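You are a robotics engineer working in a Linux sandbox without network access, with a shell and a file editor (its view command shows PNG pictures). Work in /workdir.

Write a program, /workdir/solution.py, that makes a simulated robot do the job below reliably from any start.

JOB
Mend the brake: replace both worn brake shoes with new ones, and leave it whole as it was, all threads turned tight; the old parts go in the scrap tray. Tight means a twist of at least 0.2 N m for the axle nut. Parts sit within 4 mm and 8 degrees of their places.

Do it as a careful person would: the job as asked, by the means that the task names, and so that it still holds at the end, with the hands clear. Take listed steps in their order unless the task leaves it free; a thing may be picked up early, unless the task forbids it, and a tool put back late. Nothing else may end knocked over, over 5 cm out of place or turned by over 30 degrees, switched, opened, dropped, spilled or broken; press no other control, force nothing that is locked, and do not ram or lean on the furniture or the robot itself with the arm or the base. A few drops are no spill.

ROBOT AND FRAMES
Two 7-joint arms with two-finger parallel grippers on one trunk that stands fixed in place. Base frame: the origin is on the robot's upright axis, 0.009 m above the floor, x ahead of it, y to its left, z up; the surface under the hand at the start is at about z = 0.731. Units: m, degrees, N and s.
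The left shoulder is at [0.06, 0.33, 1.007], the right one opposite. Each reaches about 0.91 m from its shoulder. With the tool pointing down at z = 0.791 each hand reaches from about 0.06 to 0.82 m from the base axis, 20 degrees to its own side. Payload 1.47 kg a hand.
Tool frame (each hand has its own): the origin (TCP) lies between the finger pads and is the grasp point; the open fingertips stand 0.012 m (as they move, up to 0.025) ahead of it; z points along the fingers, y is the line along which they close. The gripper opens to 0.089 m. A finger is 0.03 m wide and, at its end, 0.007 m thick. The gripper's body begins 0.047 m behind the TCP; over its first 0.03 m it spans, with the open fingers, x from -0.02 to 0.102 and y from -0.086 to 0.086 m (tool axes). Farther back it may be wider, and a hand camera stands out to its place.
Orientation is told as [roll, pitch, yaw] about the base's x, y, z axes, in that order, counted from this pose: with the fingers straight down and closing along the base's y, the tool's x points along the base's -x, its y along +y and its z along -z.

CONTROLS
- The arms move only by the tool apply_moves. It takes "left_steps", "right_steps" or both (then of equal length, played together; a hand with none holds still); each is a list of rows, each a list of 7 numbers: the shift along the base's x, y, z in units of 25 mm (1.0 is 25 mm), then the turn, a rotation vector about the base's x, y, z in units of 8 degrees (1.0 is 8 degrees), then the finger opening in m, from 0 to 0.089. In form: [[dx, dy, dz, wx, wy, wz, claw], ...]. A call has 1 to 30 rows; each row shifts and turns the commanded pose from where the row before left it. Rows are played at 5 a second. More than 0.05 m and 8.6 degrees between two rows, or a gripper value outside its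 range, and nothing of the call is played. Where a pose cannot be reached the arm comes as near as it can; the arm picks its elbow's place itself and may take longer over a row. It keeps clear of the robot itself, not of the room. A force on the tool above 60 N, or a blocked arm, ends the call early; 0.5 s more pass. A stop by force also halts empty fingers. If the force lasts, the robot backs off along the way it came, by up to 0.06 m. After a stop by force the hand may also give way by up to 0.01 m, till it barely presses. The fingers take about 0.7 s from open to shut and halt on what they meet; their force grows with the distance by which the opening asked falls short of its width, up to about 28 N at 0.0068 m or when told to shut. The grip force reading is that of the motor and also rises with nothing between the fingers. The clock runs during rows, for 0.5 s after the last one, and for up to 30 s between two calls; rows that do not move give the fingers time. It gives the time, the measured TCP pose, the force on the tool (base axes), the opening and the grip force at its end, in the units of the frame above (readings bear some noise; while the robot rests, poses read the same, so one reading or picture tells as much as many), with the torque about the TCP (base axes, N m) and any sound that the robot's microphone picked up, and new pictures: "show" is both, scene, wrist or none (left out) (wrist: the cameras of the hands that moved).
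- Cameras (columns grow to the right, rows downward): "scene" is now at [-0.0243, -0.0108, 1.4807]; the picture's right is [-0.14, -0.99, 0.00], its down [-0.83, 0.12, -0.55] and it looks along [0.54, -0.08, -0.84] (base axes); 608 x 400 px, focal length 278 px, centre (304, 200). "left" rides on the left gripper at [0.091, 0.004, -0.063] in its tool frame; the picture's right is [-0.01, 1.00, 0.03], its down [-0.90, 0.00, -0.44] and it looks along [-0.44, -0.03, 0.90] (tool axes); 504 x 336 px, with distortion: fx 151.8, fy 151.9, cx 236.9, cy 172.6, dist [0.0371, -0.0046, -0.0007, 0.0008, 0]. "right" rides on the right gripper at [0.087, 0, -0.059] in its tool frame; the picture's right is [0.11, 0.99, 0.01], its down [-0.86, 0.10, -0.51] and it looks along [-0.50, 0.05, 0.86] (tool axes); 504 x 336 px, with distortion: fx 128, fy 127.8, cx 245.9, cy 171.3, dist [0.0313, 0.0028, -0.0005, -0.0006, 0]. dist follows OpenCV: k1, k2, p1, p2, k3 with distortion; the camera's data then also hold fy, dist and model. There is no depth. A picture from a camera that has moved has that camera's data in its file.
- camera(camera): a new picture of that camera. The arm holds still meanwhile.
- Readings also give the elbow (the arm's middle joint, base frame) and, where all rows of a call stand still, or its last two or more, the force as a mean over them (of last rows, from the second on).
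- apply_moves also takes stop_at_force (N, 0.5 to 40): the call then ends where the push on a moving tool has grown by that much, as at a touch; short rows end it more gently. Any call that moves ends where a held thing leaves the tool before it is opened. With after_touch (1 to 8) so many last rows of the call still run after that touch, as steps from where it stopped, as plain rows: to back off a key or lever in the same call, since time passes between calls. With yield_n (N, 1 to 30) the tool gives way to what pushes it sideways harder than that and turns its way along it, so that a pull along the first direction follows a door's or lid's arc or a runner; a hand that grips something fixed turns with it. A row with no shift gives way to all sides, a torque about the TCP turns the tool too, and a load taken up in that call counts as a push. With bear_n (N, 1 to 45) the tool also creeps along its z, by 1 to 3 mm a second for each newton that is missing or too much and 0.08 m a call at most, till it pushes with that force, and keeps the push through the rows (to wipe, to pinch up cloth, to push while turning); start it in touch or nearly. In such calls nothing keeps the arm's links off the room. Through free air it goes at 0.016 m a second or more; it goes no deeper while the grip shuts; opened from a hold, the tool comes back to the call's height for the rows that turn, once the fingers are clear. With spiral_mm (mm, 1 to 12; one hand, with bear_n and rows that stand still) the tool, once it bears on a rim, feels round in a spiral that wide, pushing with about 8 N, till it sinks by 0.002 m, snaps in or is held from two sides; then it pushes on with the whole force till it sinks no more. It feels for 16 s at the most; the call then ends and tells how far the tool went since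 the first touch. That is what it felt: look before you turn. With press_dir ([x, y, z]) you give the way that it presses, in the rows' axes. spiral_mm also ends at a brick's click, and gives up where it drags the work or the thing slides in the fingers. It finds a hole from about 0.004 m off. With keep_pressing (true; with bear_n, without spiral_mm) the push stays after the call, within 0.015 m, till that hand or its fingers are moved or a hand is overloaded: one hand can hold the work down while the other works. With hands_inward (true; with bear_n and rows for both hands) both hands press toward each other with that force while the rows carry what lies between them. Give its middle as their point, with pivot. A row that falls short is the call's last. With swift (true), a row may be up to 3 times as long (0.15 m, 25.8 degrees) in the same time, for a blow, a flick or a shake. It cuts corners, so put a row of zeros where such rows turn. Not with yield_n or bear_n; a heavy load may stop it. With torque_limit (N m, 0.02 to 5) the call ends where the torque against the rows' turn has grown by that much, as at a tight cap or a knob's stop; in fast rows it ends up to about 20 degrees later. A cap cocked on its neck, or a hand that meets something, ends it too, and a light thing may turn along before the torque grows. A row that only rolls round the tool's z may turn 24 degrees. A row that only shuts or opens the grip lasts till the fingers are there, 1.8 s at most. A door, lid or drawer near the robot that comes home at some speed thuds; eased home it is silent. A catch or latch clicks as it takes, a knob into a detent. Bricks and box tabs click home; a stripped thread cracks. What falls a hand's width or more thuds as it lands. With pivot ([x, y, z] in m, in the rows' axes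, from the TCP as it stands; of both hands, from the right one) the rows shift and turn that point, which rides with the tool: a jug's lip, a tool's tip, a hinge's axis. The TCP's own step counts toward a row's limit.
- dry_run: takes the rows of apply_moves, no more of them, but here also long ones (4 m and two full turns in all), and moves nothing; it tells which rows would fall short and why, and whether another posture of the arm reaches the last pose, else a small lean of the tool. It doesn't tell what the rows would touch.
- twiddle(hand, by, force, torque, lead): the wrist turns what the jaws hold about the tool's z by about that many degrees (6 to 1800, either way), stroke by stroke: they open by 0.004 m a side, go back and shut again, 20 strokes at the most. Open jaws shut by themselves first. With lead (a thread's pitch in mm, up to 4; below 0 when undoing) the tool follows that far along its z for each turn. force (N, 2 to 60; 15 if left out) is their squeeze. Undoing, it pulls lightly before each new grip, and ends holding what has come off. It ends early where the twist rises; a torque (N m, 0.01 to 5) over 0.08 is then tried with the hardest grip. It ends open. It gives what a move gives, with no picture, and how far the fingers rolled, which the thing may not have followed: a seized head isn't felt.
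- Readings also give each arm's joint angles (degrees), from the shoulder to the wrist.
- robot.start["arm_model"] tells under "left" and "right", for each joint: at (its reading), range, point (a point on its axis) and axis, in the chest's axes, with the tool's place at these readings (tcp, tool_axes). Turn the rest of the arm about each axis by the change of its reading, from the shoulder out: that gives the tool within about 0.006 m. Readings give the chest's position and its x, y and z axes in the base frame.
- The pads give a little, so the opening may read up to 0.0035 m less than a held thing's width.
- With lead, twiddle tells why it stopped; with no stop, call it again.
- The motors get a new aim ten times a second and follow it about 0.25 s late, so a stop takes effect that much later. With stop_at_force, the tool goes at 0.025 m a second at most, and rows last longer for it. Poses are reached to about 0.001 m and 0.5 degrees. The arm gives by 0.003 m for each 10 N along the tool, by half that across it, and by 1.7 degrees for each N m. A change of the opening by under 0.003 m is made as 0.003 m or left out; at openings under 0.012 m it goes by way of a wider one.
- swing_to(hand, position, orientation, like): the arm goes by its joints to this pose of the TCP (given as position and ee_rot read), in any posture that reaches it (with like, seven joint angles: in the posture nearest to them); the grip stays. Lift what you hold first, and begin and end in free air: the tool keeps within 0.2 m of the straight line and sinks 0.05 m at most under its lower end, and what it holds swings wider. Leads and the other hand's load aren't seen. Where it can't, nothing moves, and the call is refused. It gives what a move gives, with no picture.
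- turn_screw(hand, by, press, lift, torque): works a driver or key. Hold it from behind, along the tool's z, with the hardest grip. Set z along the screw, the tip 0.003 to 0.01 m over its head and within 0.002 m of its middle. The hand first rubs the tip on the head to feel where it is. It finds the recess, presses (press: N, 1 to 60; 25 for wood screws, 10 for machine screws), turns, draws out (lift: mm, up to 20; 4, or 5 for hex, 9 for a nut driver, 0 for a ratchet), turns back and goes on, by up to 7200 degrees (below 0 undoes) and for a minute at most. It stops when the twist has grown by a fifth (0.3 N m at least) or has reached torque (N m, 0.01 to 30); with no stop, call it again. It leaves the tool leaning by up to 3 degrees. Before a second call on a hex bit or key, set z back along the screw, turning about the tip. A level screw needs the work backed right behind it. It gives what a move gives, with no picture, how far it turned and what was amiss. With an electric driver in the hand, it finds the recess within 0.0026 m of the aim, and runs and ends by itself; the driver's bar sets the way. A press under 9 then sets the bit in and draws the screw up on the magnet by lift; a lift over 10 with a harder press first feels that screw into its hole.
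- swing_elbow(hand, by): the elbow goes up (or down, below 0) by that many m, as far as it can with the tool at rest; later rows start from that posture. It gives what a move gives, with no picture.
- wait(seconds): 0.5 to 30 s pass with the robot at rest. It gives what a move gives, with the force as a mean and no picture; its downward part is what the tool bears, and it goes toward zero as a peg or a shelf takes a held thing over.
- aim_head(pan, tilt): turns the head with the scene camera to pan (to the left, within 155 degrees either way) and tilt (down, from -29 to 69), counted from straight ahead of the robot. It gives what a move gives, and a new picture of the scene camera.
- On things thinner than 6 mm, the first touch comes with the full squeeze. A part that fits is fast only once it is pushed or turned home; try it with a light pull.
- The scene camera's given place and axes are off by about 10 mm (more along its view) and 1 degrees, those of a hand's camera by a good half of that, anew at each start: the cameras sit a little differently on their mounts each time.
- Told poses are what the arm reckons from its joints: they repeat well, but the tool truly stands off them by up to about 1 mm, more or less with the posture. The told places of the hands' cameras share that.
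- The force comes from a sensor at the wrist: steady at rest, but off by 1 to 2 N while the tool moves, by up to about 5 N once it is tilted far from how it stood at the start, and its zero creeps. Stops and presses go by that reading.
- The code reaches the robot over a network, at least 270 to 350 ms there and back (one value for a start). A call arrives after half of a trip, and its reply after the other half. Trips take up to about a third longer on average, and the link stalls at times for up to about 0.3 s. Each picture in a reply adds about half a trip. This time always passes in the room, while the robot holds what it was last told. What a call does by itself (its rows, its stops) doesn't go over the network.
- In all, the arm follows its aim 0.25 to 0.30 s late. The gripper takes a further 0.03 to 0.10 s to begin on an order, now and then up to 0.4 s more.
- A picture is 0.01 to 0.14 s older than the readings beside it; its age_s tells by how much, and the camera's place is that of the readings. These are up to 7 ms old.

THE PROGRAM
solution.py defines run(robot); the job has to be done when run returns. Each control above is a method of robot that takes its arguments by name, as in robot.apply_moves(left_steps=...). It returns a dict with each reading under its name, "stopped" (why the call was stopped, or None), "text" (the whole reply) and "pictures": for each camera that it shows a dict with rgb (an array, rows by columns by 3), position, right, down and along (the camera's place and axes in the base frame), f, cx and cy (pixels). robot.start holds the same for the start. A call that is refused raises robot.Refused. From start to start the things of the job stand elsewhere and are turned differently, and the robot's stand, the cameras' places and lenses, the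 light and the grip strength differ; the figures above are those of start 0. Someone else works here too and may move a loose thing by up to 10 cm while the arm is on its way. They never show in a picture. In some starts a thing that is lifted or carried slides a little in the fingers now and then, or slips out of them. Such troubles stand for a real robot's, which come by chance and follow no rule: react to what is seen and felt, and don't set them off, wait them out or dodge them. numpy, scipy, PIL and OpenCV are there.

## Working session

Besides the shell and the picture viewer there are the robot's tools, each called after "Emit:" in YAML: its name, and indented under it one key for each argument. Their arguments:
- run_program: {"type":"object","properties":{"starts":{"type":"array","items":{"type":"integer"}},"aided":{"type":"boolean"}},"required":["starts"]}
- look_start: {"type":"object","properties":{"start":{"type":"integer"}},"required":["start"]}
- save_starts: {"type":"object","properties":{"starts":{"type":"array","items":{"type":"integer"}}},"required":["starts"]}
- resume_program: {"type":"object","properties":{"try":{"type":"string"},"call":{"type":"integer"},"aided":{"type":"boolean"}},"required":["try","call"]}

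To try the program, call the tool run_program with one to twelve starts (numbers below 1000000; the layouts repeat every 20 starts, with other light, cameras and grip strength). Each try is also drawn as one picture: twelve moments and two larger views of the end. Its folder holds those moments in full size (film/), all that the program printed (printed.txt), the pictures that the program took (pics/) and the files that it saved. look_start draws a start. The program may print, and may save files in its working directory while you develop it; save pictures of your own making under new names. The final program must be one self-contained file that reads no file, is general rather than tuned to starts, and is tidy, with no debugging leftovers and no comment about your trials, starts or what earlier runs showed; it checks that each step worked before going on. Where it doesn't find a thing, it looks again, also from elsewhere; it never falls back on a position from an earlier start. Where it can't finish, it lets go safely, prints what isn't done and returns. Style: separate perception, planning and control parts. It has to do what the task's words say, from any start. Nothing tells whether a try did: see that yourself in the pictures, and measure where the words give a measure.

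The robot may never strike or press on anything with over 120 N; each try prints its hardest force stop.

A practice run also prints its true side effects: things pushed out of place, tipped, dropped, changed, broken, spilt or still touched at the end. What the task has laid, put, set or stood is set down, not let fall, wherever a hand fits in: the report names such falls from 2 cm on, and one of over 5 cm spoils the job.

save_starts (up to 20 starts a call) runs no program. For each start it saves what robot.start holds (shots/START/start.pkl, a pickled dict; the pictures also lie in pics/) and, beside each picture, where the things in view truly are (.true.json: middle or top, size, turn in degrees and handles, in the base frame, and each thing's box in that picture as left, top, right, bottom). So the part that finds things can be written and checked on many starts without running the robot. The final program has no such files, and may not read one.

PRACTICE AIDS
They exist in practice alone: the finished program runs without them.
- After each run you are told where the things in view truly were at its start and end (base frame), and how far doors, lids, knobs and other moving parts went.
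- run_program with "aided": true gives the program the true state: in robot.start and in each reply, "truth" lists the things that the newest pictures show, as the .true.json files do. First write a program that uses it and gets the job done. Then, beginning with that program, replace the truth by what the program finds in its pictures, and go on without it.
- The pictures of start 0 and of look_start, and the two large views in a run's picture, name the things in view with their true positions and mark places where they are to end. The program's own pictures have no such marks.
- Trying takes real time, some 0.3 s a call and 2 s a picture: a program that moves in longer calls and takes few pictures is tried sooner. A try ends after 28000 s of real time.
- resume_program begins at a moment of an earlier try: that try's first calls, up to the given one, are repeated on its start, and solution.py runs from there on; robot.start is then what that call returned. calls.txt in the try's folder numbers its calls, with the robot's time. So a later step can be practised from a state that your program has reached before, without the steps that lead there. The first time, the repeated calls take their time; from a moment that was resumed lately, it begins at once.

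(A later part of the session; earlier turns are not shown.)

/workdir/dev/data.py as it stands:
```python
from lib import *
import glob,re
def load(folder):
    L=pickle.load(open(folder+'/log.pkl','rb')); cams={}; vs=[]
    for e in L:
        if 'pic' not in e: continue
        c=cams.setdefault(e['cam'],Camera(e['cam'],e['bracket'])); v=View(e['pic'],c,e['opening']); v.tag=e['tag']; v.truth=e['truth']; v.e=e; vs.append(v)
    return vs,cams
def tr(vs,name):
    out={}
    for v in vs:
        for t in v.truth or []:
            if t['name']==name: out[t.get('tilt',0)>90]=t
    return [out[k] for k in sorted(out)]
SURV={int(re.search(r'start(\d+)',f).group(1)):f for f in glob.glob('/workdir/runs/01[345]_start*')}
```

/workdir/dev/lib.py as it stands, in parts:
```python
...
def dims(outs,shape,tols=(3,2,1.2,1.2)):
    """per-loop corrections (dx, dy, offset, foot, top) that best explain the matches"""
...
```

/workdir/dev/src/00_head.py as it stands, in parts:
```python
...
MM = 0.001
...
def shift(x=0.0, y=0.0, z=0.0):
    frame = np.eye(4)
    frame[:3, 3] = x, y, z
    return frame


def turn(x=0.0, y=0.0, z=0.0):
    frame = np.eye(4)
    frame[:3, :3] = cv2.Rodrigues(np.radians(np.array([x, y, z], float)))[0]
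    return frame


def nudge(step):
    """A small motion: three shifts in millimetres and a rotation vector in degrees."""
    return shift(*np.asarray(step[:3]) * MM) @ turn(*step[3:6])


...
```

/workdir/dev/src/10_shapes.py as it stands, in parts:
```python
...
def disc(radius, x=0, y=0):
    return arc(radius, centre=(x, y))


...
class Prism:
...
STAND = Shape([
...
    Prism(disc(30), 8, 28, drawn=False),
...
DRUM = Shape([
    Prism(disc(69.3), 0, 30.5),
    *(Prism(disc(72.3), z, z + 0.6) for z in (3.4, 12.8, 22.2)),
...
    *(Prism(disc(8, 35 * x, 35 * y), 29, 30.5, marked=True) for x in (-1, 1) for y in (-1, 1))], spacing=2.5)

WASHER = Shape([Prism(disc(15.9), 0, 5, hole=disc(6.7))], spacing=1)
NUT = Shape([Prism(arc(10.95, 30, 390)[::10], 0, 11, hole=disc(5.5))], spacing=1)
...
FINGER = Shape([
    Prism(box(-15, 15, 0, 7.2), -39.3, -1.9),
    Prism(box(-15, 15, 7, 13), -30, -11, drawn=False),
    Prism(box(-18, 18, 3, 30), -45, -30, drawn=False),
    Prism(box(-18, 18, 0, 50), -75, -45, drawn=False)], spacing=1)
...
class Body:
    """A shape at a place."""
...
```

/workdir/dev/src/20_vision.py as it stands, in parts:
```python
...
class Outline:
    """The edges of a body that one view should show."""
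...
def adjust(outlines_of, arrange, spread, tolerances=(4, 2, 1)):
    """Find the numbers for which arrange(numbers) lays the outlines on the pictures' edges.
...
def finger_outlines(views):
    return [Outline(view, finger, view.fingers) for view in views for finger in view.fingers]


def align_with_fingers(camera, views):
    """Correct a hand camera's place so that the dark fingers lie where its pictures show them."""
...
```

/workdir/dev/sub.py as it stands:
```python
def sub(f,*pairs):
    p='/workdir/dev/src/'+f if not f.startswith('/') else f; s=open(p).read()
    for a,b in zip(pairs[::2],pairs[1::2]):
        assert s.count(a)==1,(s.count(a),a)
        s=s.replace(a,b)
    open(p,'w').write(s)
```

View /workdir/dev/m.png

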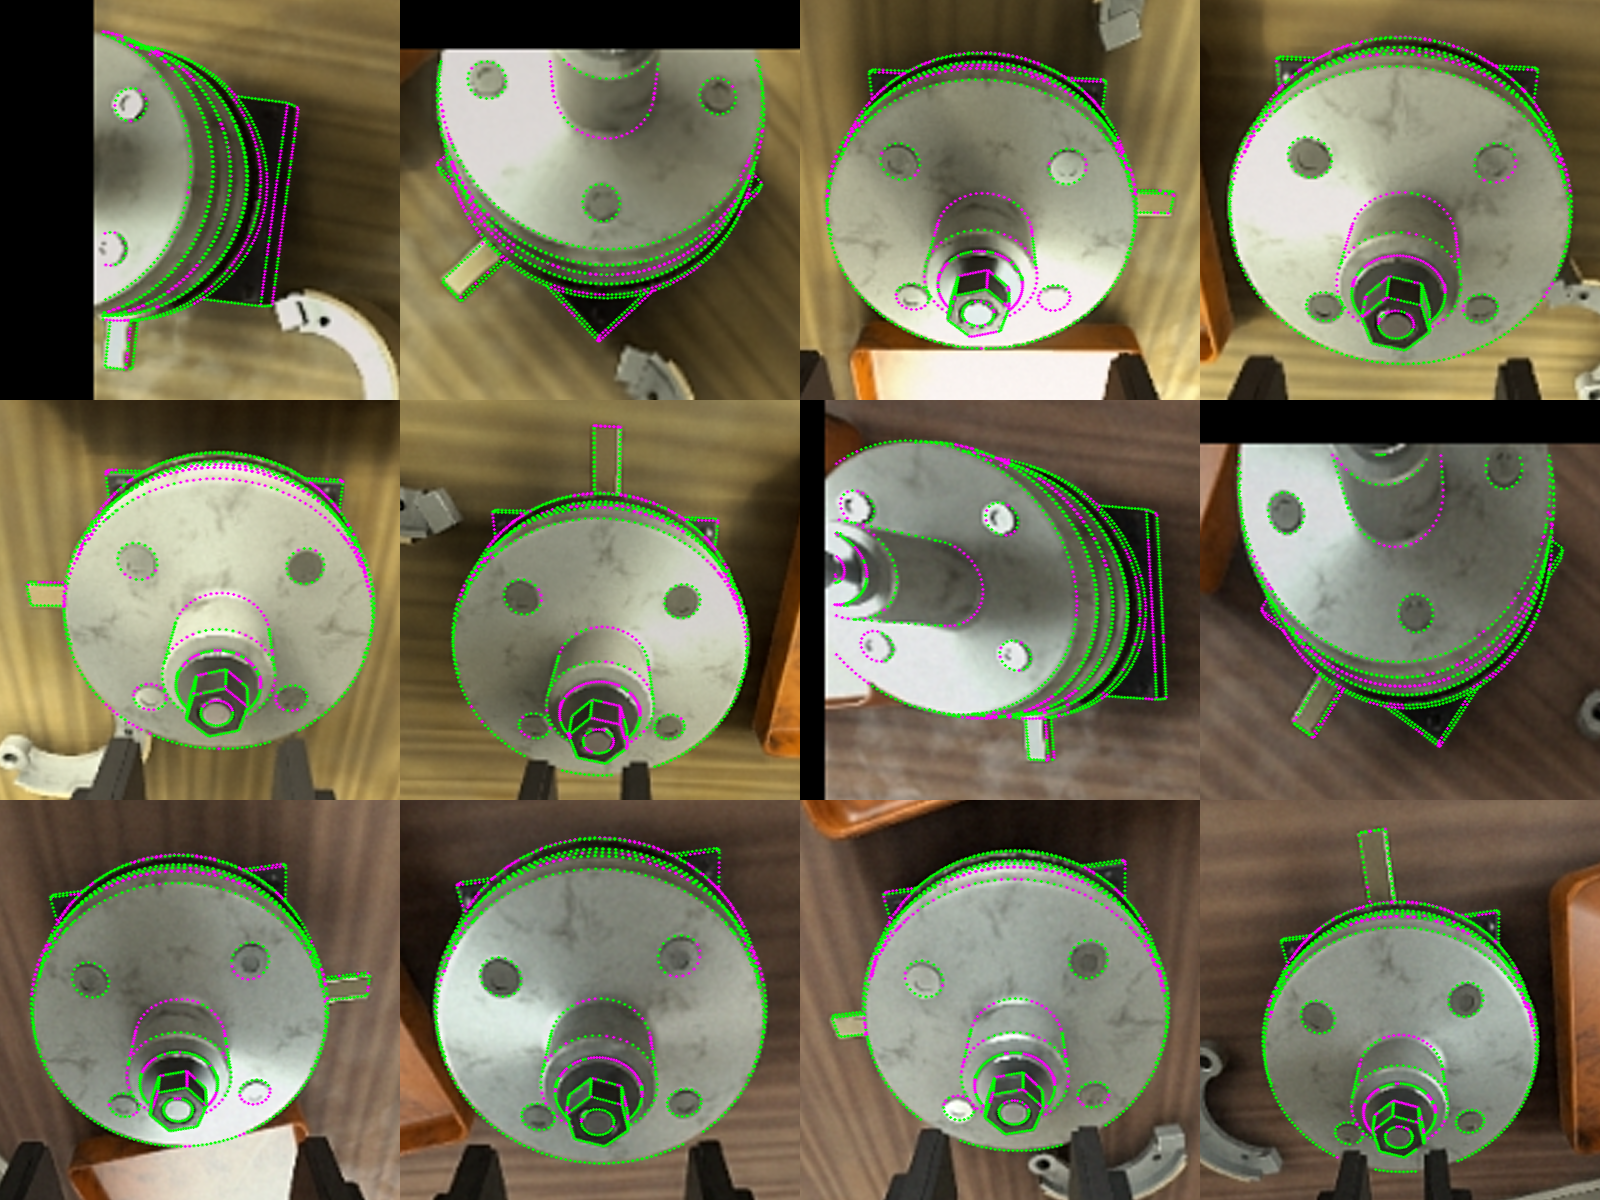

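```bash
cd /workdir/dev && cat > u4.py <<'E'
from data import *
import data
def assembly(P,s,ny=0,nz=0):
    at=lambda z,y=0:P@shift(z=z*MM*s)@turn(z=y)
    return [P,at(DRUM_LEVEL),at(WASHER_LEVEL),at(NUT_LEVEL+2.2+nz,ny)]
def calib(s):
    vs,cams=load(SURV[s]); d=tr(vs,'ribbed alloy drum')[0]; n=tr(vs,'axle nut')[0]; out=[]
    for side in ('left','right'):
        V=[v for v in vs if v.camera.name==side]; 
        if 'touch' not in V[-1].e: continue
        z=np.mean([t[0] for t in V[-1].e['touch']])/1000+0.0003; cam=cams[side]
        P=shift(*d['centre'][:2],z)@turn(z=d['yaw']); s0=d['size'][0]/0.144
        B=[Body(sh,P,s0) for sh in (STAND,DRUM,WASHER,NUT)]
        fo=lambda:finger_outlines(V); F=[(f,f.pose) for v in V for f in v.fingers]
        align_with_fingers(cam,V); C=cam.correction.copy()
        def arr(q):
            cam.correction=C@nudge(q[:6]); sc=s0*(1+q[10]/100)
            for b,p in zip(B,assembly(P@nudge([*q[6:9],0,0,q[9]]),sc,n['yaw']-d['yaw'],q[11])): b.pose=p; b.scale=sc
            for f,p in F: f.pose=p@shift(0,q[13]*MM,q[12]*MM)
        bo=lambda:[Outline(v,b,B) for v in V for b in B]
        q=adjust(lambda:bo()+fo(),arr,[3,3,4,.7,.7,.7,1,1,.1,1,2,1,2,.5],(3,1.5,1))
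        out.append((bo(),fo(),q))
    return out
if __name__=='__main__':
    R=[o for s in range(int(sys.argv[1]),20,2) for o in calib(s)]
    Q=np.array([r[2] for r in R]); print(Q.mean(0),Q.std(0),sep='\n')
    dims([o for r in R for o in r[1]],FINGER,(1,1))
    for sh in (DRUM,): dims([o for r in R[::2] for o in r[0]],sh,(1,1))
E
export OMP_NUM_THREADS=1 OPENBLAS_NUM_THREADS=1; python3 u4.py 0 > /tmp/a & python3 u4.py 1 > /tmp/b; wait; cat /tmp/a /tmp/b
```

```text
[ 0.15  1.17 -1.84  0.09 -0.04  0.09 -0.21  0.02 -0.11 -0.03  0.51  1.6  -1.9   0.06]
[0.28 0.58 0.45 0.19 0.15 0.09 0.59 0.57 0.03 0.45 0.22 0.64 0.5  0.09]
0 c [0.  3.6] half [15.   3.6] | dxy [-0.01  0.05] off 0.08 foot -39.3 (3353/7863) top -2.2 (5103/8675)
0 c [0. 0.] half [69.3 69.3] | dxy [ 0.03 -0.05] off 0.00 foot 0.1 (151/187) top 30.0 (5538/9484)
1 c [0. 0.] half [72.3 72.3] | dxy [0.08 0.01] off -0.23 foot 3.8 (2623/3850) top 3.8 (2655/3958)
2 c [0. 0.] half [72.3 72.3] | dxy [-0.07 -0.01] off 0.41 foot 14.5 (2165/4353) top 14.4 (2127/4251)
3 c [0. 0.] half [72.3 72.3] | dxy [-0.14  0.03] off 0.28 foot 20.8 (2476/5118) top 22.0 (3200/6213)
4 c [0. 0.] half [21.8 21.8] | dxy [ 0.26 -0.04] off -0.27 foot 33.3 (492/1590) top 62.2 (761/2593)
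5 c [0. 0.] half [9. 9.] | dxy [0. 0.] off 0.00 foot 30.5 (0/0) top 62.5 (0/0)
6 c [-35. -35.] half [8. 8.] | dxy [0.52 0.12] off -0.30 foot 29.0 (0/0) top 30.6 (642/1149)
7 c [-35.  35.] half [8. 8.] | dxy [ 0.59 -0.01] off -0.30 foot 29.0 (0/0) top 30.9 (619/1015)
8 c [ 35. -35.] half [8. 8.] | dxy [0.41 0.18] off -0.24 foot 29.0 (0/0) top 30.5 (599/1146)
9 c [35. 35.] half [8. 8.] | dxy [0.39 0.04] off -0.09 foot 29.0 (0/0) top 30.5 (434/1007)
[ 0.13  1.01 -1.62 -0.01 -0.05  0.06 -0.11  0.02 -0.1  -0.02  0.66  1.29 -1.91  0.01]
[0.23 0.4  0.31 0.21 0.15 0.09 0.58 0.44 0.04 0.44 0.29 0.46 0.34 0.09]
0 c [0.  3.6] half [15.   3.6] | dxy [-0.    0.05] off 0.08 foot -39.3 (3224/7811) top -2.2 (5270/9129)
0 c [0. 0.] half [69.3 69.3] | dxy [ 0.04 -0.04] off 0.03 foot -0.4 (26/29) top 29.9 (5429/9766)
1 c [0. 0.] half [72.3 72.3] | dxy [0.06 0.03] off -0.21 foot 4.2 (2729/3881) top 4.2 (2759/4008)
2 c [0. 0.] half [72.3 72.3] | dxy [0.03 0.02] off -0.14 foot 4.7 (2824/4424) top 4.6 (2808/4286)
3 c [0. 0.] half [72.3 72.3] | dxy [-0.16  0.02] off 0.51 foot 18.5 (2315/5117) top 21.1 (2900/6172)
4 c [0. 0.] half [21.8 21.8] | dxy [ 0.01 -0.11] off -0.16 foot 33.9 (443/1611) top 62.4 (714/2678)
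5 c [0. 0.] half [9. 9.] | dxy [0. 0.] off 0.00 foot 30.5 (0/0) top 62.5 (0/0)
6 c [-35. -35.] half [8. 8.] | dxy [0.44 0.19] off -0.43 foot 29.0 (0/0) top 31.0 (722/1162)
7 c [-35.  35.] half [8. 8.] | dxy [ 0.67 -0.03] off -0.35 foot 29.0 (0/0) top 31.0 (688/1161)
8 c [ 35. -35.] half [8. 8.] | dxy [0.2  0.15] off -0.35 foot 29.0 (0/0) top 30.8 (578/1162)
9 c [35. 35.] half [8. 8.] | dxy [ 0.7  -0.11] off -0.15 foot 29.0 (0/0) top 30.5 (375/959)
```

```bash
cd /workdir/dev && python3 - <<'E'
from sub import sub
sub('10_shapes.py','-39.3, -1.9','-39.3, -2.1','for z in (3.4, 12.8, 22.2)','for z in (2, 11, 20)','disc(69.3), 0, 30.5','disc(69.6), 0, 28.3','Prism(disc(21.8), 30.5, 62.5, hole=disc(9)),','Prism(disc(21.7), 28.3, 61, hole=disc(9)),\n    Prism(disc(20.3), 61, 62.5, hole=disc(9)),','disc(8, 35 * x, 35 * y), 29, 30.5,','disc(7.7, 35.2 * x, 35.2 * y), 27, 28.6,')
sub('/workdir/dev/u4.py','for sh in (DRUM,)','for sh in ((DRUM,WASHER,NUT) if sys.argv[1]=="0" else (STAND,))',"n['yaw']-d['yaw'],q[11])","n['yaw']-d['yaw'],q[11]+(n['centre'][2]-z)/MM/sc-5.5-NUT_LEVEL-2.2)")
E
export OMP_NUM_THREADS=1 OPENBLAS_NUM_THREADS=1; python3 u4.py 0 > /tmp/a & python3 u4.py 1 > /tmp/b; wait; cat /tmp/a /tmp/b | grep -v '(0/0).*(0/0)'
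```

```text
[ 0.15 -0.12 -0.19 -0.03 -0.04  0.08 -0.21  0.05 -0.02 -0.02  0.3  -0.03 -0.    0.09]
[0.27 0.57 0.35 0.2  0.14 0.1  0.59 0.58 0.02 0.41 0.23 0.43 0.45 0.09]
0 c [0.  3.6] half [15.   3.6] | dxy [0.01 0.06] off 0.09 foot -39.3 (3379/7872) top -2.2 (5157/8670)
0 c [0. 0.] half [69.6 69.6] | dxy [ 0.03 -0.06] off -0.26 foot -1.2 (27/32) top 28.4 (5655/9560)
1 c [0. 0.] half [72.3 72.3] | dxy [0.09 0.02] off -0.27 foot 2.0 (2545/3498) top 2.0 (2582/3656)
2 c [0. 0.] half [72.3 72.3] | dxy [-0.03 -0.05] off 0.23 foot 6.5 (2139/3971) top 12.1 (2188/4426)
3 c [0. 0.] half [72.3 72.3] | dxy [-0.14  0.  ] off 0.33 foot 18.5 (2490/5097) top 20.0 (3024/5873)
4 c [0. 0.] half [21.7 21.7] | dxy [ 0.23 -0.03] off -0.10 foot 31.9 (491/1588) top 60.6 (767/2581)
6 c [0. 0.] half [20.3 20.3] | dxy [0.62 0.07] off 0.23 foot 62.1 (684/1751) top 62.1 (831/2356)
8 c [-35.2 -35.2] half [7.7 7.7] | dxy [0.7  0.32] off -0.01 foot 27.0 (0/0) top 29.1 (621/1094)
9 c [-35.2  35.2] half [7.7 7.7] | dxy [ 0.79 -0.17] off 0.00 foot 27.0 (0/0) top 29.3 (598/973)
10 c [ 35.2 -35.2] half [7.7 7.7] | dxy [0.23 0.34] off 0.06 foot 27.0 (0/0) top 29.0 (574/1096)
11 c [35.2 35.2] half [7.7 7.7] | dxy [ 0.24 -0.19] off 0.24 foot 27.0 (0/0) top 28.9 (417/968)
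0 c [0. 0.] half [15.9 15.9] | dxy [ 0.07 -0.12] off -0.85 foot 0.0 (0/0) top 5.3 (1902/4278)
1 c [0. 0.] half [6.7 6.7] | dxy [0.03 0.01] off -0.12 foot 0.0 (0/0) top 4.8 (1/6)
0 c [0. 0.] half [ 9.48 10.95] | dxy [ 0.1  -0.11] off -0.28 foot 0.3 (623/1878) top 11.2 (1633/3499)
[ 0.14 -0.24 -0.03 -0.12 -0.04  0.06 -0.11  0.05 -0.02 -0.03  0.48  0.33  0.01  0.06]
[0.23 0.37 0.32 0.22 0.12 0.1  0.57 0.44 0.03 0.36 0.31 0.42 0.32 0.06]
0 c [0.  3.6] half [15.   3.6] | dxy [0.02 0.06] off 0.09 foot -39.3 (3313/7828) top -2.2 (5417/9130)
0 c [0. 0.] half [61. 61.] | dxy [0.54 0.18] off 0.68 foot 4.4 (876/1942) top 4.9 (1078/2520)
1 c [0. 0.] half [75.2 75.2] | dxy [-0.78 -0.06] off -0.64 foot 29.9 (1708/4644) top 30.1 (2189/6132)
2 c [  0. -74.] half [ 6. 29.] | dxy [-0.18  0.32] off 0.88 foot 25.0 (367/853) top 25.5 (669/1570)
9 c [0. 0.] half [5.3 5.3] | dxy [ 0.19 -0.04] off -0.51 foot 96.0 (0/0) top 116.9 (582/951)
```

```bash
cd /workdir && ls dev dev/src runs | head -120 && cat dev/src/00_head.py dev/src/10_shapes.py
```

```text
dev:
base.py
data.py
dbg0.py
kin.py
lib.py
list.py
m.png
mont.py
s9.py
scenes0.png
scenes12.png
scenes18.png
scenes6.png
src
sub.py
t1.py
t2.py
t3.py
t4.py
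u1.py
u2.py
u3.py
u4.py
u5.py
vis0.py
x1.py
x2.py
x3.py
x4.py
x5.py
x6.py
x7.py
x8.py

dev/src:
00_head.py
10_shapes.py
20_vision.py
40_planning.py
50_control.py

runs:
002_start1
004_start9
005_start9
006_start9
007_start9
008_start9
010_start9
011_start9
012_start9
013_start18
014_start0
014_start1
014_start2
014_start3
014_start4
014_start5
014_start6
014_start7
014_start8
014_start9
015_start10
015_start11
015_start12
015_start13
015_start14
015_start15
015_start16
015_start17
015_start19
"""Replace both shoes of a drum brake.

The brake is opened (nut, washer, drum, spring), the worn shoes are laid in the scrap tray, the new
ones are fitted, and the brake is closed again in the reverse order and its nut is turned tight.

Parts of this file: frames, shapes, perception, planning, control, and the job itself.
Lengths are in metres and angles in degrees; only the drawings of the shapes are in millimetres.
"""
import itertools
from dataclasses import dataclass, field, replace
from functools import cached_property

import cv2
import numpy as np
from numpy.linalg import inv, norm
from scipy.spatial import cKDTree
from scipy.spatial.transform import Rotation

MM = 0.001
UP = np.array([0.0, 0.0, 1.0])


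class Trouble(Exception):
    """A step of the job cannot be done."""


class Slipped(Exception):
    """The held part has left the fingers or sits in them too badly to be used."""


# ======================================================================================
# Frames (4 x 4 matrices)
# ======================================================================================

def shift(x=0.0, y=0.0, z=0.0):
    frame = np.eye(4)
    frame[:3, 3] = x, y, z
    return frame


def turn(x=0.0, y=0.0, z=0.0):
    frame = np.eye(4)
    frame[:3, :3] = cv2.Rodrigues(np.radians(np.array([x, y, z], float)))[0]
    return frame


def nudge(step):
    """A small motion: three shifts in millimetres and a rotation vector in degrees."""
    return shift(*np.asarray(step[:3]) * MM) @ turn(*step[3:6])


def transform(frame, points):
    return np.asarray(points) @ frame[:3, :3].T + frame[:3, 3]


def bearing(vector):
    return float(np.degrees(np.arctan2(vector[1], vector[0])))


def tilt(frame):
    return float(np.degrees(np.arccos(np.clip(frame[2, 2], -1, 1))))


def rotation_between(start, end):
    """The rotation vector, in base axes, that takes one frame's axes to the other's."""
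    return Rotation.from_matrix(end[:3, :3] @ start[:3, :3].T).as_rotvec(degrees=True)


def gap(one, other):
    """The level distance between the origins of two frames."""
    return float(norm(one[:2, 3] - other[:2, 3]))


DOWN = turn(x=180)  # the tool pointing down, its camera on the +x side


# ======================================================================================
# Shapes: every part is drawn as a set of upright prisms
# ======================================================================================

def arc(radius, start=0, end=360, centre=(0, 0)):
    angles = np.radians(np.linspace(start, end, int(abs(end - start) / 6) + 1))
    points = np.c_[np.cos(angles), np.sin(angles)] * radius + centre
    return points[:-1] if abs(end - start) == 360 else points


def disc(radius, x=0, y=0):
    return arc(radius, centre=(x, y))


def band(inner, outer, start, end):
    return np.r_[arc(outer, start, end), arc(inner, end, start)]


def box(x0, x1, y0, y1):
    return np.array([(x0, y0), (x1, y0), (x1, y1), (x0, y1)], float)


def bar(start, end, width):
    start, end = np.array(start, float), np.array(end, float)
    side = np.array([start[1] - end[1], end[0] - start[0]]) * width / 2 / norm(end - start)
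    return np.array([start - side, end - side, end + side, start + side])


@dataclass
class Prism:
    outline: np.ndarray
    foot: float
    top: float
    hole: np.ndarray = None
    marked: bool = False  # it shows by its colour even where it lies flush with its neighbours
    drawn: bool = True    # False: it only hides what is behind it

    @property
    def loops(self):
        return [self.outline] if self.hole is None else [self.outline, self.hole[::-1]]

    def mirrored(self):
        hole = None if self.hole is None else self.hole[::-1] * (-1, 1)
        return replace(self, outline=self.outline[::-1] * (-1, 1), hole=hole)


class Shape:
    """A solid that can tell which points it fills and which edges it shows to an eye."""

    CELL = 0.25
    SKIN = 0.45

    def __init__(self, prisms, spacing=1.5):
        self.prisms, self.spacing = prisms, spacing
        corners = np.vstack([p.outline for p in prisms])
        self.low = np.r_[corners.min(0), min(p.foot for p in prisms)] - 1
        self.high = np.r_[corners.max(0), max(p.top for p in prisms)] + 1
        self.cells = ((self.high - self.low) / self.CELL).astype(int) + 1
        self.cover = np.zeros(self.cells[:2], np.uint32)
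        self.span = np.zeros(self.cells[2], np.uint32)
        heights = self.low[2] + np.arange(self.cells[2]) * self.CELL
        for bit, prism in enumerate(prisms):
            mask = np.zeros(self.cells[:2], np.uint8)
            loops = [np.rint((loop - self.low[:2])[:, ::-1] / self.CELL).astype(np.int32) for loop in prism.loops]
            self.cover[cv2.fillPoly(mask, loops, 1) > 0] |= np.uint32(1 << bit)
            self.span[(heights >= prism.foot) & (heights <= prism.top)] |= np.uint32(1 << bit)
        self.walls = [(prism, loop) for prism in prisms if prism.drawn for loop in prism.loops]
        self.rims = np.concatenate([self._rim(prism, loop, up) for prism, loop in self.walls for up in (-1, 1)])
        self.middle = (self.low + self.high) / 2 * MM
        self.radius = float(norm(corners * MM - self.middle[:2], axis=1).max())

    def mirrored(self):
        return Shape([prism.mirrored() for prism in self.prisms], self.spacing)

    def fills(self, points):
        """Which of these points (mm) lie inside."""
        cell = np.clip(((points - self.low) / self.CELL + 0.5).astype(np.int32), 0, self.cells - 1)
        return (self.cover[cell[..., 0], cell[..., 1]] & self.span[cell[..., 2]]) > 0

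    def _rim(self, prism, loop, up):
        """Rows of (point, tangent, way out) along the upper or lower edge of a wall."""
        sides = np.roll(loop, -1, 0) - loop
        lengths = norm(sides, axis=1)
        starts = np.r_[0, np.cumsum(lengths)]
        count = max(8, round(starts[-1] / self.spacing))
        run = (np.arange(count) + 0.5) * starts[-1] / count
        side = np.searchsorted(starts, run) - 1
        along = np.c_[(sides / lengths[:, None])[side], np.zeros(count)]
        points = np.c_[loop[side], np.full(count, prism.top if up > 0 else prism.foot)]
        points += along * (run - starts[side])[:, None]
        out = np.cross(along, UP)
        beside, beyond, across = (self.fills(points + self.SKIN * (a * out + b * up * UP))
                                  for a, b in ((1, -1), (-1, 1), (1, 1)))
        way_out = np.where(~across[:, None], out + up * UP, np.where(beside[:, None], -1, 1) * (out - up * UP))
        ridge = ~across & ((~beside & ~beyond) | prism.marked)
        crease = across & (beside != beyond)
        return np.stack([points, along, way_out], 1)[ridge | crease]

    def edges(self, eye):
        """All rims, with the upright corners and outlines that an eye at this place (mm) would see."""
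        rows = [self.rims]
        for prism, loop in self.walls:
            along = np.roll(loop, -1, 0) - loop
            out = along[:, ::-1] * (1, -1) / norm(along, axis=1, keepdims=True)
            before = np.roll(out, 1, 0)
            facing = (out * (eye[:2] - loop)).sum(1) > 0
            heights = np.arange(prism.foot + 1, prism.top - 0.9, self.spacing)
            for i in np.flatnonzero((facing != np.roll(facing, 1)) | ((out * before).sum(1) < 0.8)):
                way_out = (*(out[i] + before[i]) / 2, 0)
                rows.append(np.reshape([((*loop[i], z), UP, way_out) for z in heights], (-1, 3, 3)))
        return np.concatenate(rows)


# The brake's frame: origin on the bench under the axle, y toward the pivot pins. Each loose part has
# its origin on the axle too, at the level of its own foot.
PIN = (12.9, 45.6)
PEG = (27.8, -36.8)
SHOE_LEVEL, SPRING_LEVEL, DRUM_LEVEL, WASHER_LEVEL, NUT_LEVEL, AXLE_TOP = 34.0, 41.5, 35.3, 97.8, 102.8, 117.5

STAND = Shape([
    Prism(box(-61, 61, -61, 61), 0, 8),
    Prism(disc(30), 8, 28, drawn=False),
    Prism(disc(75.2), 30, SHOE_LEVEL),
    Prism(box(-6, 6, -103, -45), 22.5, 26),
    Prism(box(-4, 4, -55, -37), SHOE_LEVEL, 54),
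    Prism(disc(4, *PIN), SHOE_LEVEL, 56),
    Prism(disc(4, *PIN), SHOE_LEVEL, 56).mirrored(),
    Prism(disc(4.7, 0, 28), SHOE_LEVEL, 48),
    Prism(disc(12), SHOE_LEVEL, 59),
    Prism(disc(8), 59, 96),
    Prism(disc(5.3), 96, AXLE_TOP)], spacing=2)

DRUM = Shape([
    Prism(disc(69.6), 0, 28.3),
    *(Prism(disc(72.3), z, z + 0.6) for z in (2, 11, 20)),
    Prism(disc(21.7), 28.3, 61, hole=disc(9)),
    Prism(disc(20.3), 61, 62.5, hole=disc(9)),
    *(Prism(disc(7.7, 35.2 * x, 35.2 * y), 27, 28.6, marked=True) for x in (-1, 1) for y in (-1, 1))], spacing=2.5)

WASHER = Shape([Prism(disc(15.9), 0, 5, hole=disc(6.7))], spacing=1)

NUT = Shape([Prism(arc(10.95, 30, 390)[::10], 0, 11, hole=disc(5.5))], spacing=1)

SPRING_LEG = [Prism(bar((15.7, -22), PEG, 3), 7.5, 16), Prism(disc(1.8, *PEG), 0, 16)]
SPRING = Shape([Prism(band(26.3, 29.4, -55, 235), 7.5, 16), *SPRING_LEG, *(p.mirrored() for p in SPRING_LEG)])


def shoe_shape(lining):
    return Shape([
        Prism(band(54.6, 58.3, -73, 62), 0, 24),
        Prism(band(58.3, 58.3 + lining, -64, 54), 0, 24, marked=True),
        Prism(band(37, 55, -72, 66), 9.5, 15, hole=disc(2.7, *PEG)),
        Prism(disc(10.7, *PIN), 6, 18.3, hole=disc(4.6, *PIN)),
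        Prism(box(4.7, 17.9, -55, -37), 6, 18.3)])


NEW_SHOE, WORN_SHOE = shoe_shape(3.2), shoe_shape(0.8)

# A finger: origin in the middle of its tip's inner edge, y toward its back, z out of the tip.
FINGER = Shape([
    Prism(box(-15, 15, 0, 7.2), -39.3, -2.1),
    Prism(box(-15, 15, 7, 13), -30, -11, drawn=False),
    Prism(box(-18, 18, 3, 30), -45, -30, drawn=False),
    Prism(box(-18, 18, 0, 50), -75, -45, drawn=False)], spacing=1)


def finger_reach(opening):
    """How far the fingertips stand ahead of the TCP."""
    return float(np.interp(opening, (0, 0.008, 0.018, 0.03, 0.04, 0.05, 0.07, 0.089),
                           (0.025, 0.0257, 0.0258, 0.0256, 0.0247, 0.0234, 0.0192, 0.0125)))


@dataclass(eq=False)
class Body:
    """A shape at a place."""
    shape: Shape
    pose: np.ndarray
    scale: float = 1.0

    @property
    def placing(self):
        """Takes the shape's drawing (mm) to the base frame."""
        return self.pose @ np.diag([self.scale * MM] * 3 + [1])

    @property
    def middle(self):
        return transform(self.pose, self.shape.middle * self.scale)
```

```bash
cd /workdir && cat dev/src/20_vision.py
```

```text
# ======================================================================================
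# Perception: pictures, and shapes matched to their edges
# ======================================================================================

class Camera:
    """One of the robot's cameras, with the correction of its told place once that is known."""

    def __init__(self, name, bracket=None):
        self.name = name
        self.bracket = bracket  # its told place in the tool's frame; None for the head
        self.correction = np.eye(4)


def told_frame(picture):
    frame = shift(*picture["position"])
    frame[:3, :3] = Rotation.from_matrix(np.c_[picture["right"], picture["down"], picture["along"]]).as_matrix()
    return frame


def sample(image, pixels, border=cv2.BORDER_REPLICATE):
    """The image's values at an array of (column, row) pairs."""
    grid = np.asarray(pixels, np.float32)
    return cv2.remap(image, grid, None, cv2.INTER_LINEAR, borderMode=border)


def edge_tensor(image):
    """The squared colour gradient, and its direction as a complex number of twice the angle."""
    gradient = (cv2.Scharr(image, cv2.CV_32F, 1, 0) + 1j * cv2.Scharr(image, cv2.CV_32F, 0, 1)) / 32
    return (abs(gradient) ** 2).sum(2), (gradient ** 2).sum(2)


class View:
    """A picture with the place and the lens of its camera."""

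    ANGLE_WEIGHT = 1.6  # pixels that count as much as half a radian between two edges

    def __init__(self, picture, camera, opening=None):
        self.camera, self.opening = camera, opening
        self.image = picture["rgb"].astype(np.float32)
        self.told = told_frame(picture)
        self.focal = np.array([picture["f"], picture.get("fy", picture["f"])])
        self.centre = np.array([picture["cx"], picture["cy"]])
        self.lens = picture.get("dist", np.zeros(5))

    @property
    def pose(self):
        return self.told @ self.camera.correction

    @cached_property
    def tool(self):
        return self.told @ inv(self.camera.bracket)

    @cached_property
    def fingers(self):
        if self.opening is None:
            return []
        tip = shift(0, self.opening / 2, finger_reach(self.opening))
        return [Body(FINGER, self.tool @ turn(z=side) @ tip) for side in (0, 180)]

    def project(self, points):
        local = transform(inv(self.pose), points)
        depth = np.maximum(local[..., 2], 1e-4)
        x, y = local[..., 0] / depth, local[..., 1] / depth
        k1, k2, p1, p2, k3 = self.lens
        r2 = np.minimum(x * x + y * y, 6.0)
        bulge = 1 + r2 * (k1 + r2 * (k2 + r2 * k3)) + np.where(r2 < 6.0, 2 * (p1 * y + p2 * x), 0)
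        return np.stack([x * bulge + p2 * r2, y * bulge + p1 * r2], -1) * self.focal + self.centre

    def shows(self, pixels, margin=3):
        return ((pixels > margin) & (pixels < np.array(self.image.shape[1::-1]) - 1 - margin)).all(-1)

    def mask(self, bodies):
        """1 where these bodies cover the picture."""
        mask = np.zeros(self.image.shape[:2], np.float32)
        for body in bodies:
            for prism in body.shape.prisms:
                foot, top = (np.rint(self.project(transform(body.placing, np.insert(prism.outline, 2, z, 1))))
                             .clip(-5000, 5000).astype(np.int32) for z in (prism.foot, prism.top))
                walls = np.stack([foot, top, np.roll(top, 1, 0), np.roll(foot, 1, 0)], 1)
                for face in (foot, top, *walls):
                    cv2.fillPoly(mask, [face], 1)
        return mask

    @cached_property
    def finger_mask(self):
        return cv2.dilate(self.mask(self.fingers), np.ones((3, 3)))

    @cached_property
    def edgels(self):
        """The picture's edge points: places, strengths from 0 to 1, and a tree to look them up."""
        smooth = cv2.GaussianBlur(self.image, (0, 0), 0.6)
        power, direction = edge_tensor(smooth)
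        slope = np.sqrt((power + abs(direction)) / 2).astype(np.float32)
        angle = np.angle(direction) / 2
        normal = np.stack([np.cos(angle), np.sin(angle)], -1)
        grid = np.stack(np.meshgrid(np.arange(slope.shape[1]), np.arange(slope.shape[0])), -1)
        behind, ahead = sample(slope, grid - normal), sample(slope, grid + normal)
        contrast = slope / (smooth.mean(2) + 60)
        peak = (slope > behind) & (slope >= ahead) & (contrast > 0.02)
        offset = (behind - ahead)[peak] / (behind + ahead - 2 * slope)[peak] / 2
        places = grid[peak] + normal[peak] * offset[:, None]
        strength = 1 - np.exp(-contrast[peak] / 0.06)
        return places, strength, cKDTree(np.c_[self._key(places, normal[peak]), 2.5 * (1 - strength)])

    def _key(self, pixels, normals):
        x, y = normals.T
        return np.c_[pixels, self.ANGLE_WEIGHT * (x * x - y * y), self.ANGLE_WEIGHT * 2 * x * y]

    def nearest_edges(self, pixels, normals, tolerance):
        """For each expected edge point the likeliest one in the picture, and the belief in it."""
        places, strength, tree = self.edgels
        keys = self._key(pixels, normals)
        index = tree.query(np.c_[keys, np.zeros(len(keys))])[1]
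        miss = tree.data[index, :4] - keys
        across = (miss[:, :2] * normals).sum(1)
        otherwise = (miss ** 2).sum(1) - across ** 2
        belief = strength[index] / (1 + (across / tolerance) ** 2 + otherwise / (2 + tolerance ** 2)) ** 2
        return places[index], belief


RAY_STEPS = np.r_[np.arange(0, 8, 0.6), np.arange(8, 60, 2.0), np.arange(60, 260, 4.0)] * MM


def hidden(points, eye, bodies):
    """Which points one of these bodies hides from the eye."""
    rays = (eye - points) / norm(eye - points, axis=1, keepdims=True)
    result = np.zeros(len(points), bool)
    for body in bodies:
        size = norm(body.shape.high - body.shape.low) / 2 * MM * body.scale
        near = ~result & (norm(np.cross(body.middle - points, rays), axis=1) < size)
        into = inv(body.placing)
        starts, ways = transform(into, points[near]), rays[near] @ into[:3, :3].T
        result[near] = body.shape.fills(starts[:, None] + ways[:, None] * RAY_STEPS[:, None]).any(1)
    return result


class Outline:
    """The edges of a body that one view should show."""

    def __init__(self, view, body, others=()):
        self.view, self.body = view, body
        eye = view.pose[:3, 3]
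        edges = body.shape.edges(transform(inv(body.placing), eye))
        edges = edges[view.shows(view.project(transform(body.placing, edges[:, 0])))]
        outside = transform(body.placing, edges[:, 0] + Shape.SKIN * edges[:, 2])
        covered = hidden(outside, eye, dict.fromkeys([body, *others]))
        if body.shape is not FINGER and len(edges):
            covered |= sample(view.finger_mask, view.project(outside)[None])[0] > 0
        self.points, self.tangents, self.ways_out = edges[~covered].transpose(1, 0, 2)

    def pixels(self):
        return self.view.project(transform(self.body.placing, self.points))

    def match(self, tolerance):
        pixels = self.pixels()
        along = self.view.project(transform(self.body.placing, self.points + 0.1 * self.tangents)) - pixels
        length = norm(along, axis=1) + 1e-9
        self.normals = along[:, ::-1] * (1, -1) / length[:, None]
        self.extent = np.minimum(length * 10 * self.body.shape.spacing, 2)
        self.targets, self.belief = self.view.nearest_edges(pixels, self.normals, tolerance)

    def errors(self):
        return ((self.pixels() - self.targets) * self.normals).sum(1) * np.sqrt(self.belief * self.extent)


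def agreement(outlines):
    """The share of these outlines that the pictures bear out."""
    for outline in outlines:
        outline.match(1.2)
    return sum(o.belief @ o.extent for o in outlines) / (sum(o.extent.sum() for o in outlines) + 5)


def adjust(outlines_of, arrange, spread, tolerances=(4, 2, 1)):
    """Find the numbers for which arrange(numbers) lays the outlines on the pictures' edges.

    spread tells how far from zero each number is expected to be.
    """
    spread = np.asarray(spread, float)
    numbers = np.zeros(len(spread))
    arrange(numbers)
    for tolerance in tolerances:
        outlines = outlines_of()
        for _ in range(8):
            for outline in outlines:
                outline.match(tolerance)
            errors = np.concatenate([o.errors() for o in outlines])
            slopes = []
            for probe in np.eye(len(spread)) * 0.01:
                arrange((numbers + probe) * spread)
                slopes.append((np.concatenate([o.errors() for o in outlines]) - errors) / 0.01)
            slopes = np.array(slopes)
            doubt = (1 + tolerance / 2) ** 2
            step = np.linalg.solve(slopes @ slopes.T + doubt * np.eye(len(spread)), -slopes @ errors - doubt * numbers)
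            numbers += step
            arrange(numbers * spread)
            if abs(step @ slopes).max(initial=0) < 0.03 * tolerance:
                break
    return numbers * spread


def search(body, attitudes, views, reach, cell, count=3):
    """The likeliest poses of a body among these attitudes, each shifted by up to reach in x and y.

    The pictures are flattened onto the levels of the body's edges, where a shift of the body is a
    plain shift of its outline. All attitudes stand at about the same place.
    """
    trials = [replace(body, pose=pose) for pose in attitudes]
    centre = np.mean([trial.middle[:2] for trial in trials], 0)
    steps = int(reach / cell)
    half = steps + int((body.shape.radius * np.max(body.scale) + 0.015
                        + max(norm(trial.middle[:2] - centre) for trial in trials)) / cell)
    ground = centre + np.stack(np.meshgrid(*[np.arange(-half, half + 1)] * 2), -1) * cell
    size = 2 * steps + 1
    layers = {}

    def layer(view, level):
        if (view, level) not in layers:
            pixels = view.project(np.insert(ground, 2, level * cell, 2))
            seen = (sample(1 - view.finger_mask, pixels, cv2.BORDER_CONSTANT) > 0.99).astype(np.float32)
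            flat = cv2.GaussianBlur(sample(view.image, pixels), (0, 0), 0.6)
            power, direction = edge_tensor(flat)
            lines = seen * direction / (power + (0.05 * (flat.mean(2) + 60)) ** 2)
            layers[view, level] = [cv2.GaussianBlur(np.ascontiguousarray(part), (0, 0), 0.7)
                                   for part in (lines.real, lines.imag, seen)]
        return layers[view, level]

    best, which = np.full((size, size), -1, np.float32), np.zeros((size, size), int)
    for number, trial in enumerate(trials):
        score, weight = np.zeros((2, size, size), np.float32)
        for view in views:
            rims = body.shape.rims[::max(1, round(1.5 * cell / MM / body.shape.spacing))]
            outside = transform(trial.placing, rims[:, 0] + Shape.SKIN * rims[:, 2])
            overhead = np.r_[centre, view.pose[2, 3]]
            rims = rims[~hidden(outside, view.pose[:3, 3] if reach < 0.06 else overhead, [trial])]
            points, tangents = transform(trial.placing, rims[:, 0]), rims[:, 1] @ trial.pose[:3, :3].T
            corners = np.rint(np.c_[points[:, :2] - centre, points[:, 2]] / cell).astype(int)
            for (i, j, level), (x, y, _) in zip((corners + (half - steps, half - steps, 0)).tolist(), tangents.tolist()):
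                cosine, sine, seen = (part[j:j + size, i:i + size] for part in layer(view, level))
                score += (y * y - x * x) * cosine - 2 * x * y * sine
                weight += seen + 0.2
        score /= weight + 1
        which[score > best] = number
        best = np.maximum(best, score)
    poses = []
    for _ in range(count):
        j, i = np.unravel_index(best.argmax(), best.shape)
        poses.append(shift((i - steps) * cell, (j - steps) * cell) @ attitudes[which[j, i]])
        cv2.circle(best, (int(i), int(j)), 5, -1, -1)
    return poses


def spun(body, pose, yaws):
    """A pose turned by each of these angles about the upright through the body's middle."""
    middle = replace(body, pose=pose).middle
    return [shift(*middle) @ turn(z=yaw) @ shift(*-middle) @ pose for yaw in yaws]


def finger_outlines(views):
    return [Outline(view, finger, view.fingers) for view in views for finger in view.fingers]


def align_with_fingers(camera, views):
    """Correct a hand camera's place so that the dark fingers lie where its pictures show them."""
    camera.correction = np.eye(4)
    offsets = np.array(list(itertools.product(range(-12, 13), range(-12, 13), range(-18, 19, 3)))) * MM
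    score = np.zeros(len(offsets))
    for outline in finger_outlines(views):
        view, light = outline.view, np.log(outline.view.image.mean(2) + 15)
        outside, inside = (transform(outline.body.placing, (outline.points + side * outline.ways_out)[::4])
                           - (offsets @ view.told[:3, :3].T)[:, None] for side in (1, -1))
        score += np.clip(sample(light, view.project(outside)) - sample(light, view.project(inside)), -1, 1).sum(1)
    coarse = shift(*offsets[score.argmax()])

    def arrange(numbers):
        camera.correction = coarse @ nudge(numbers)

    adjust(lambda: finger_outlines(views), arrange, [2, 2, 4, 0.5, 0.5, 0.7], (2, 1))
```

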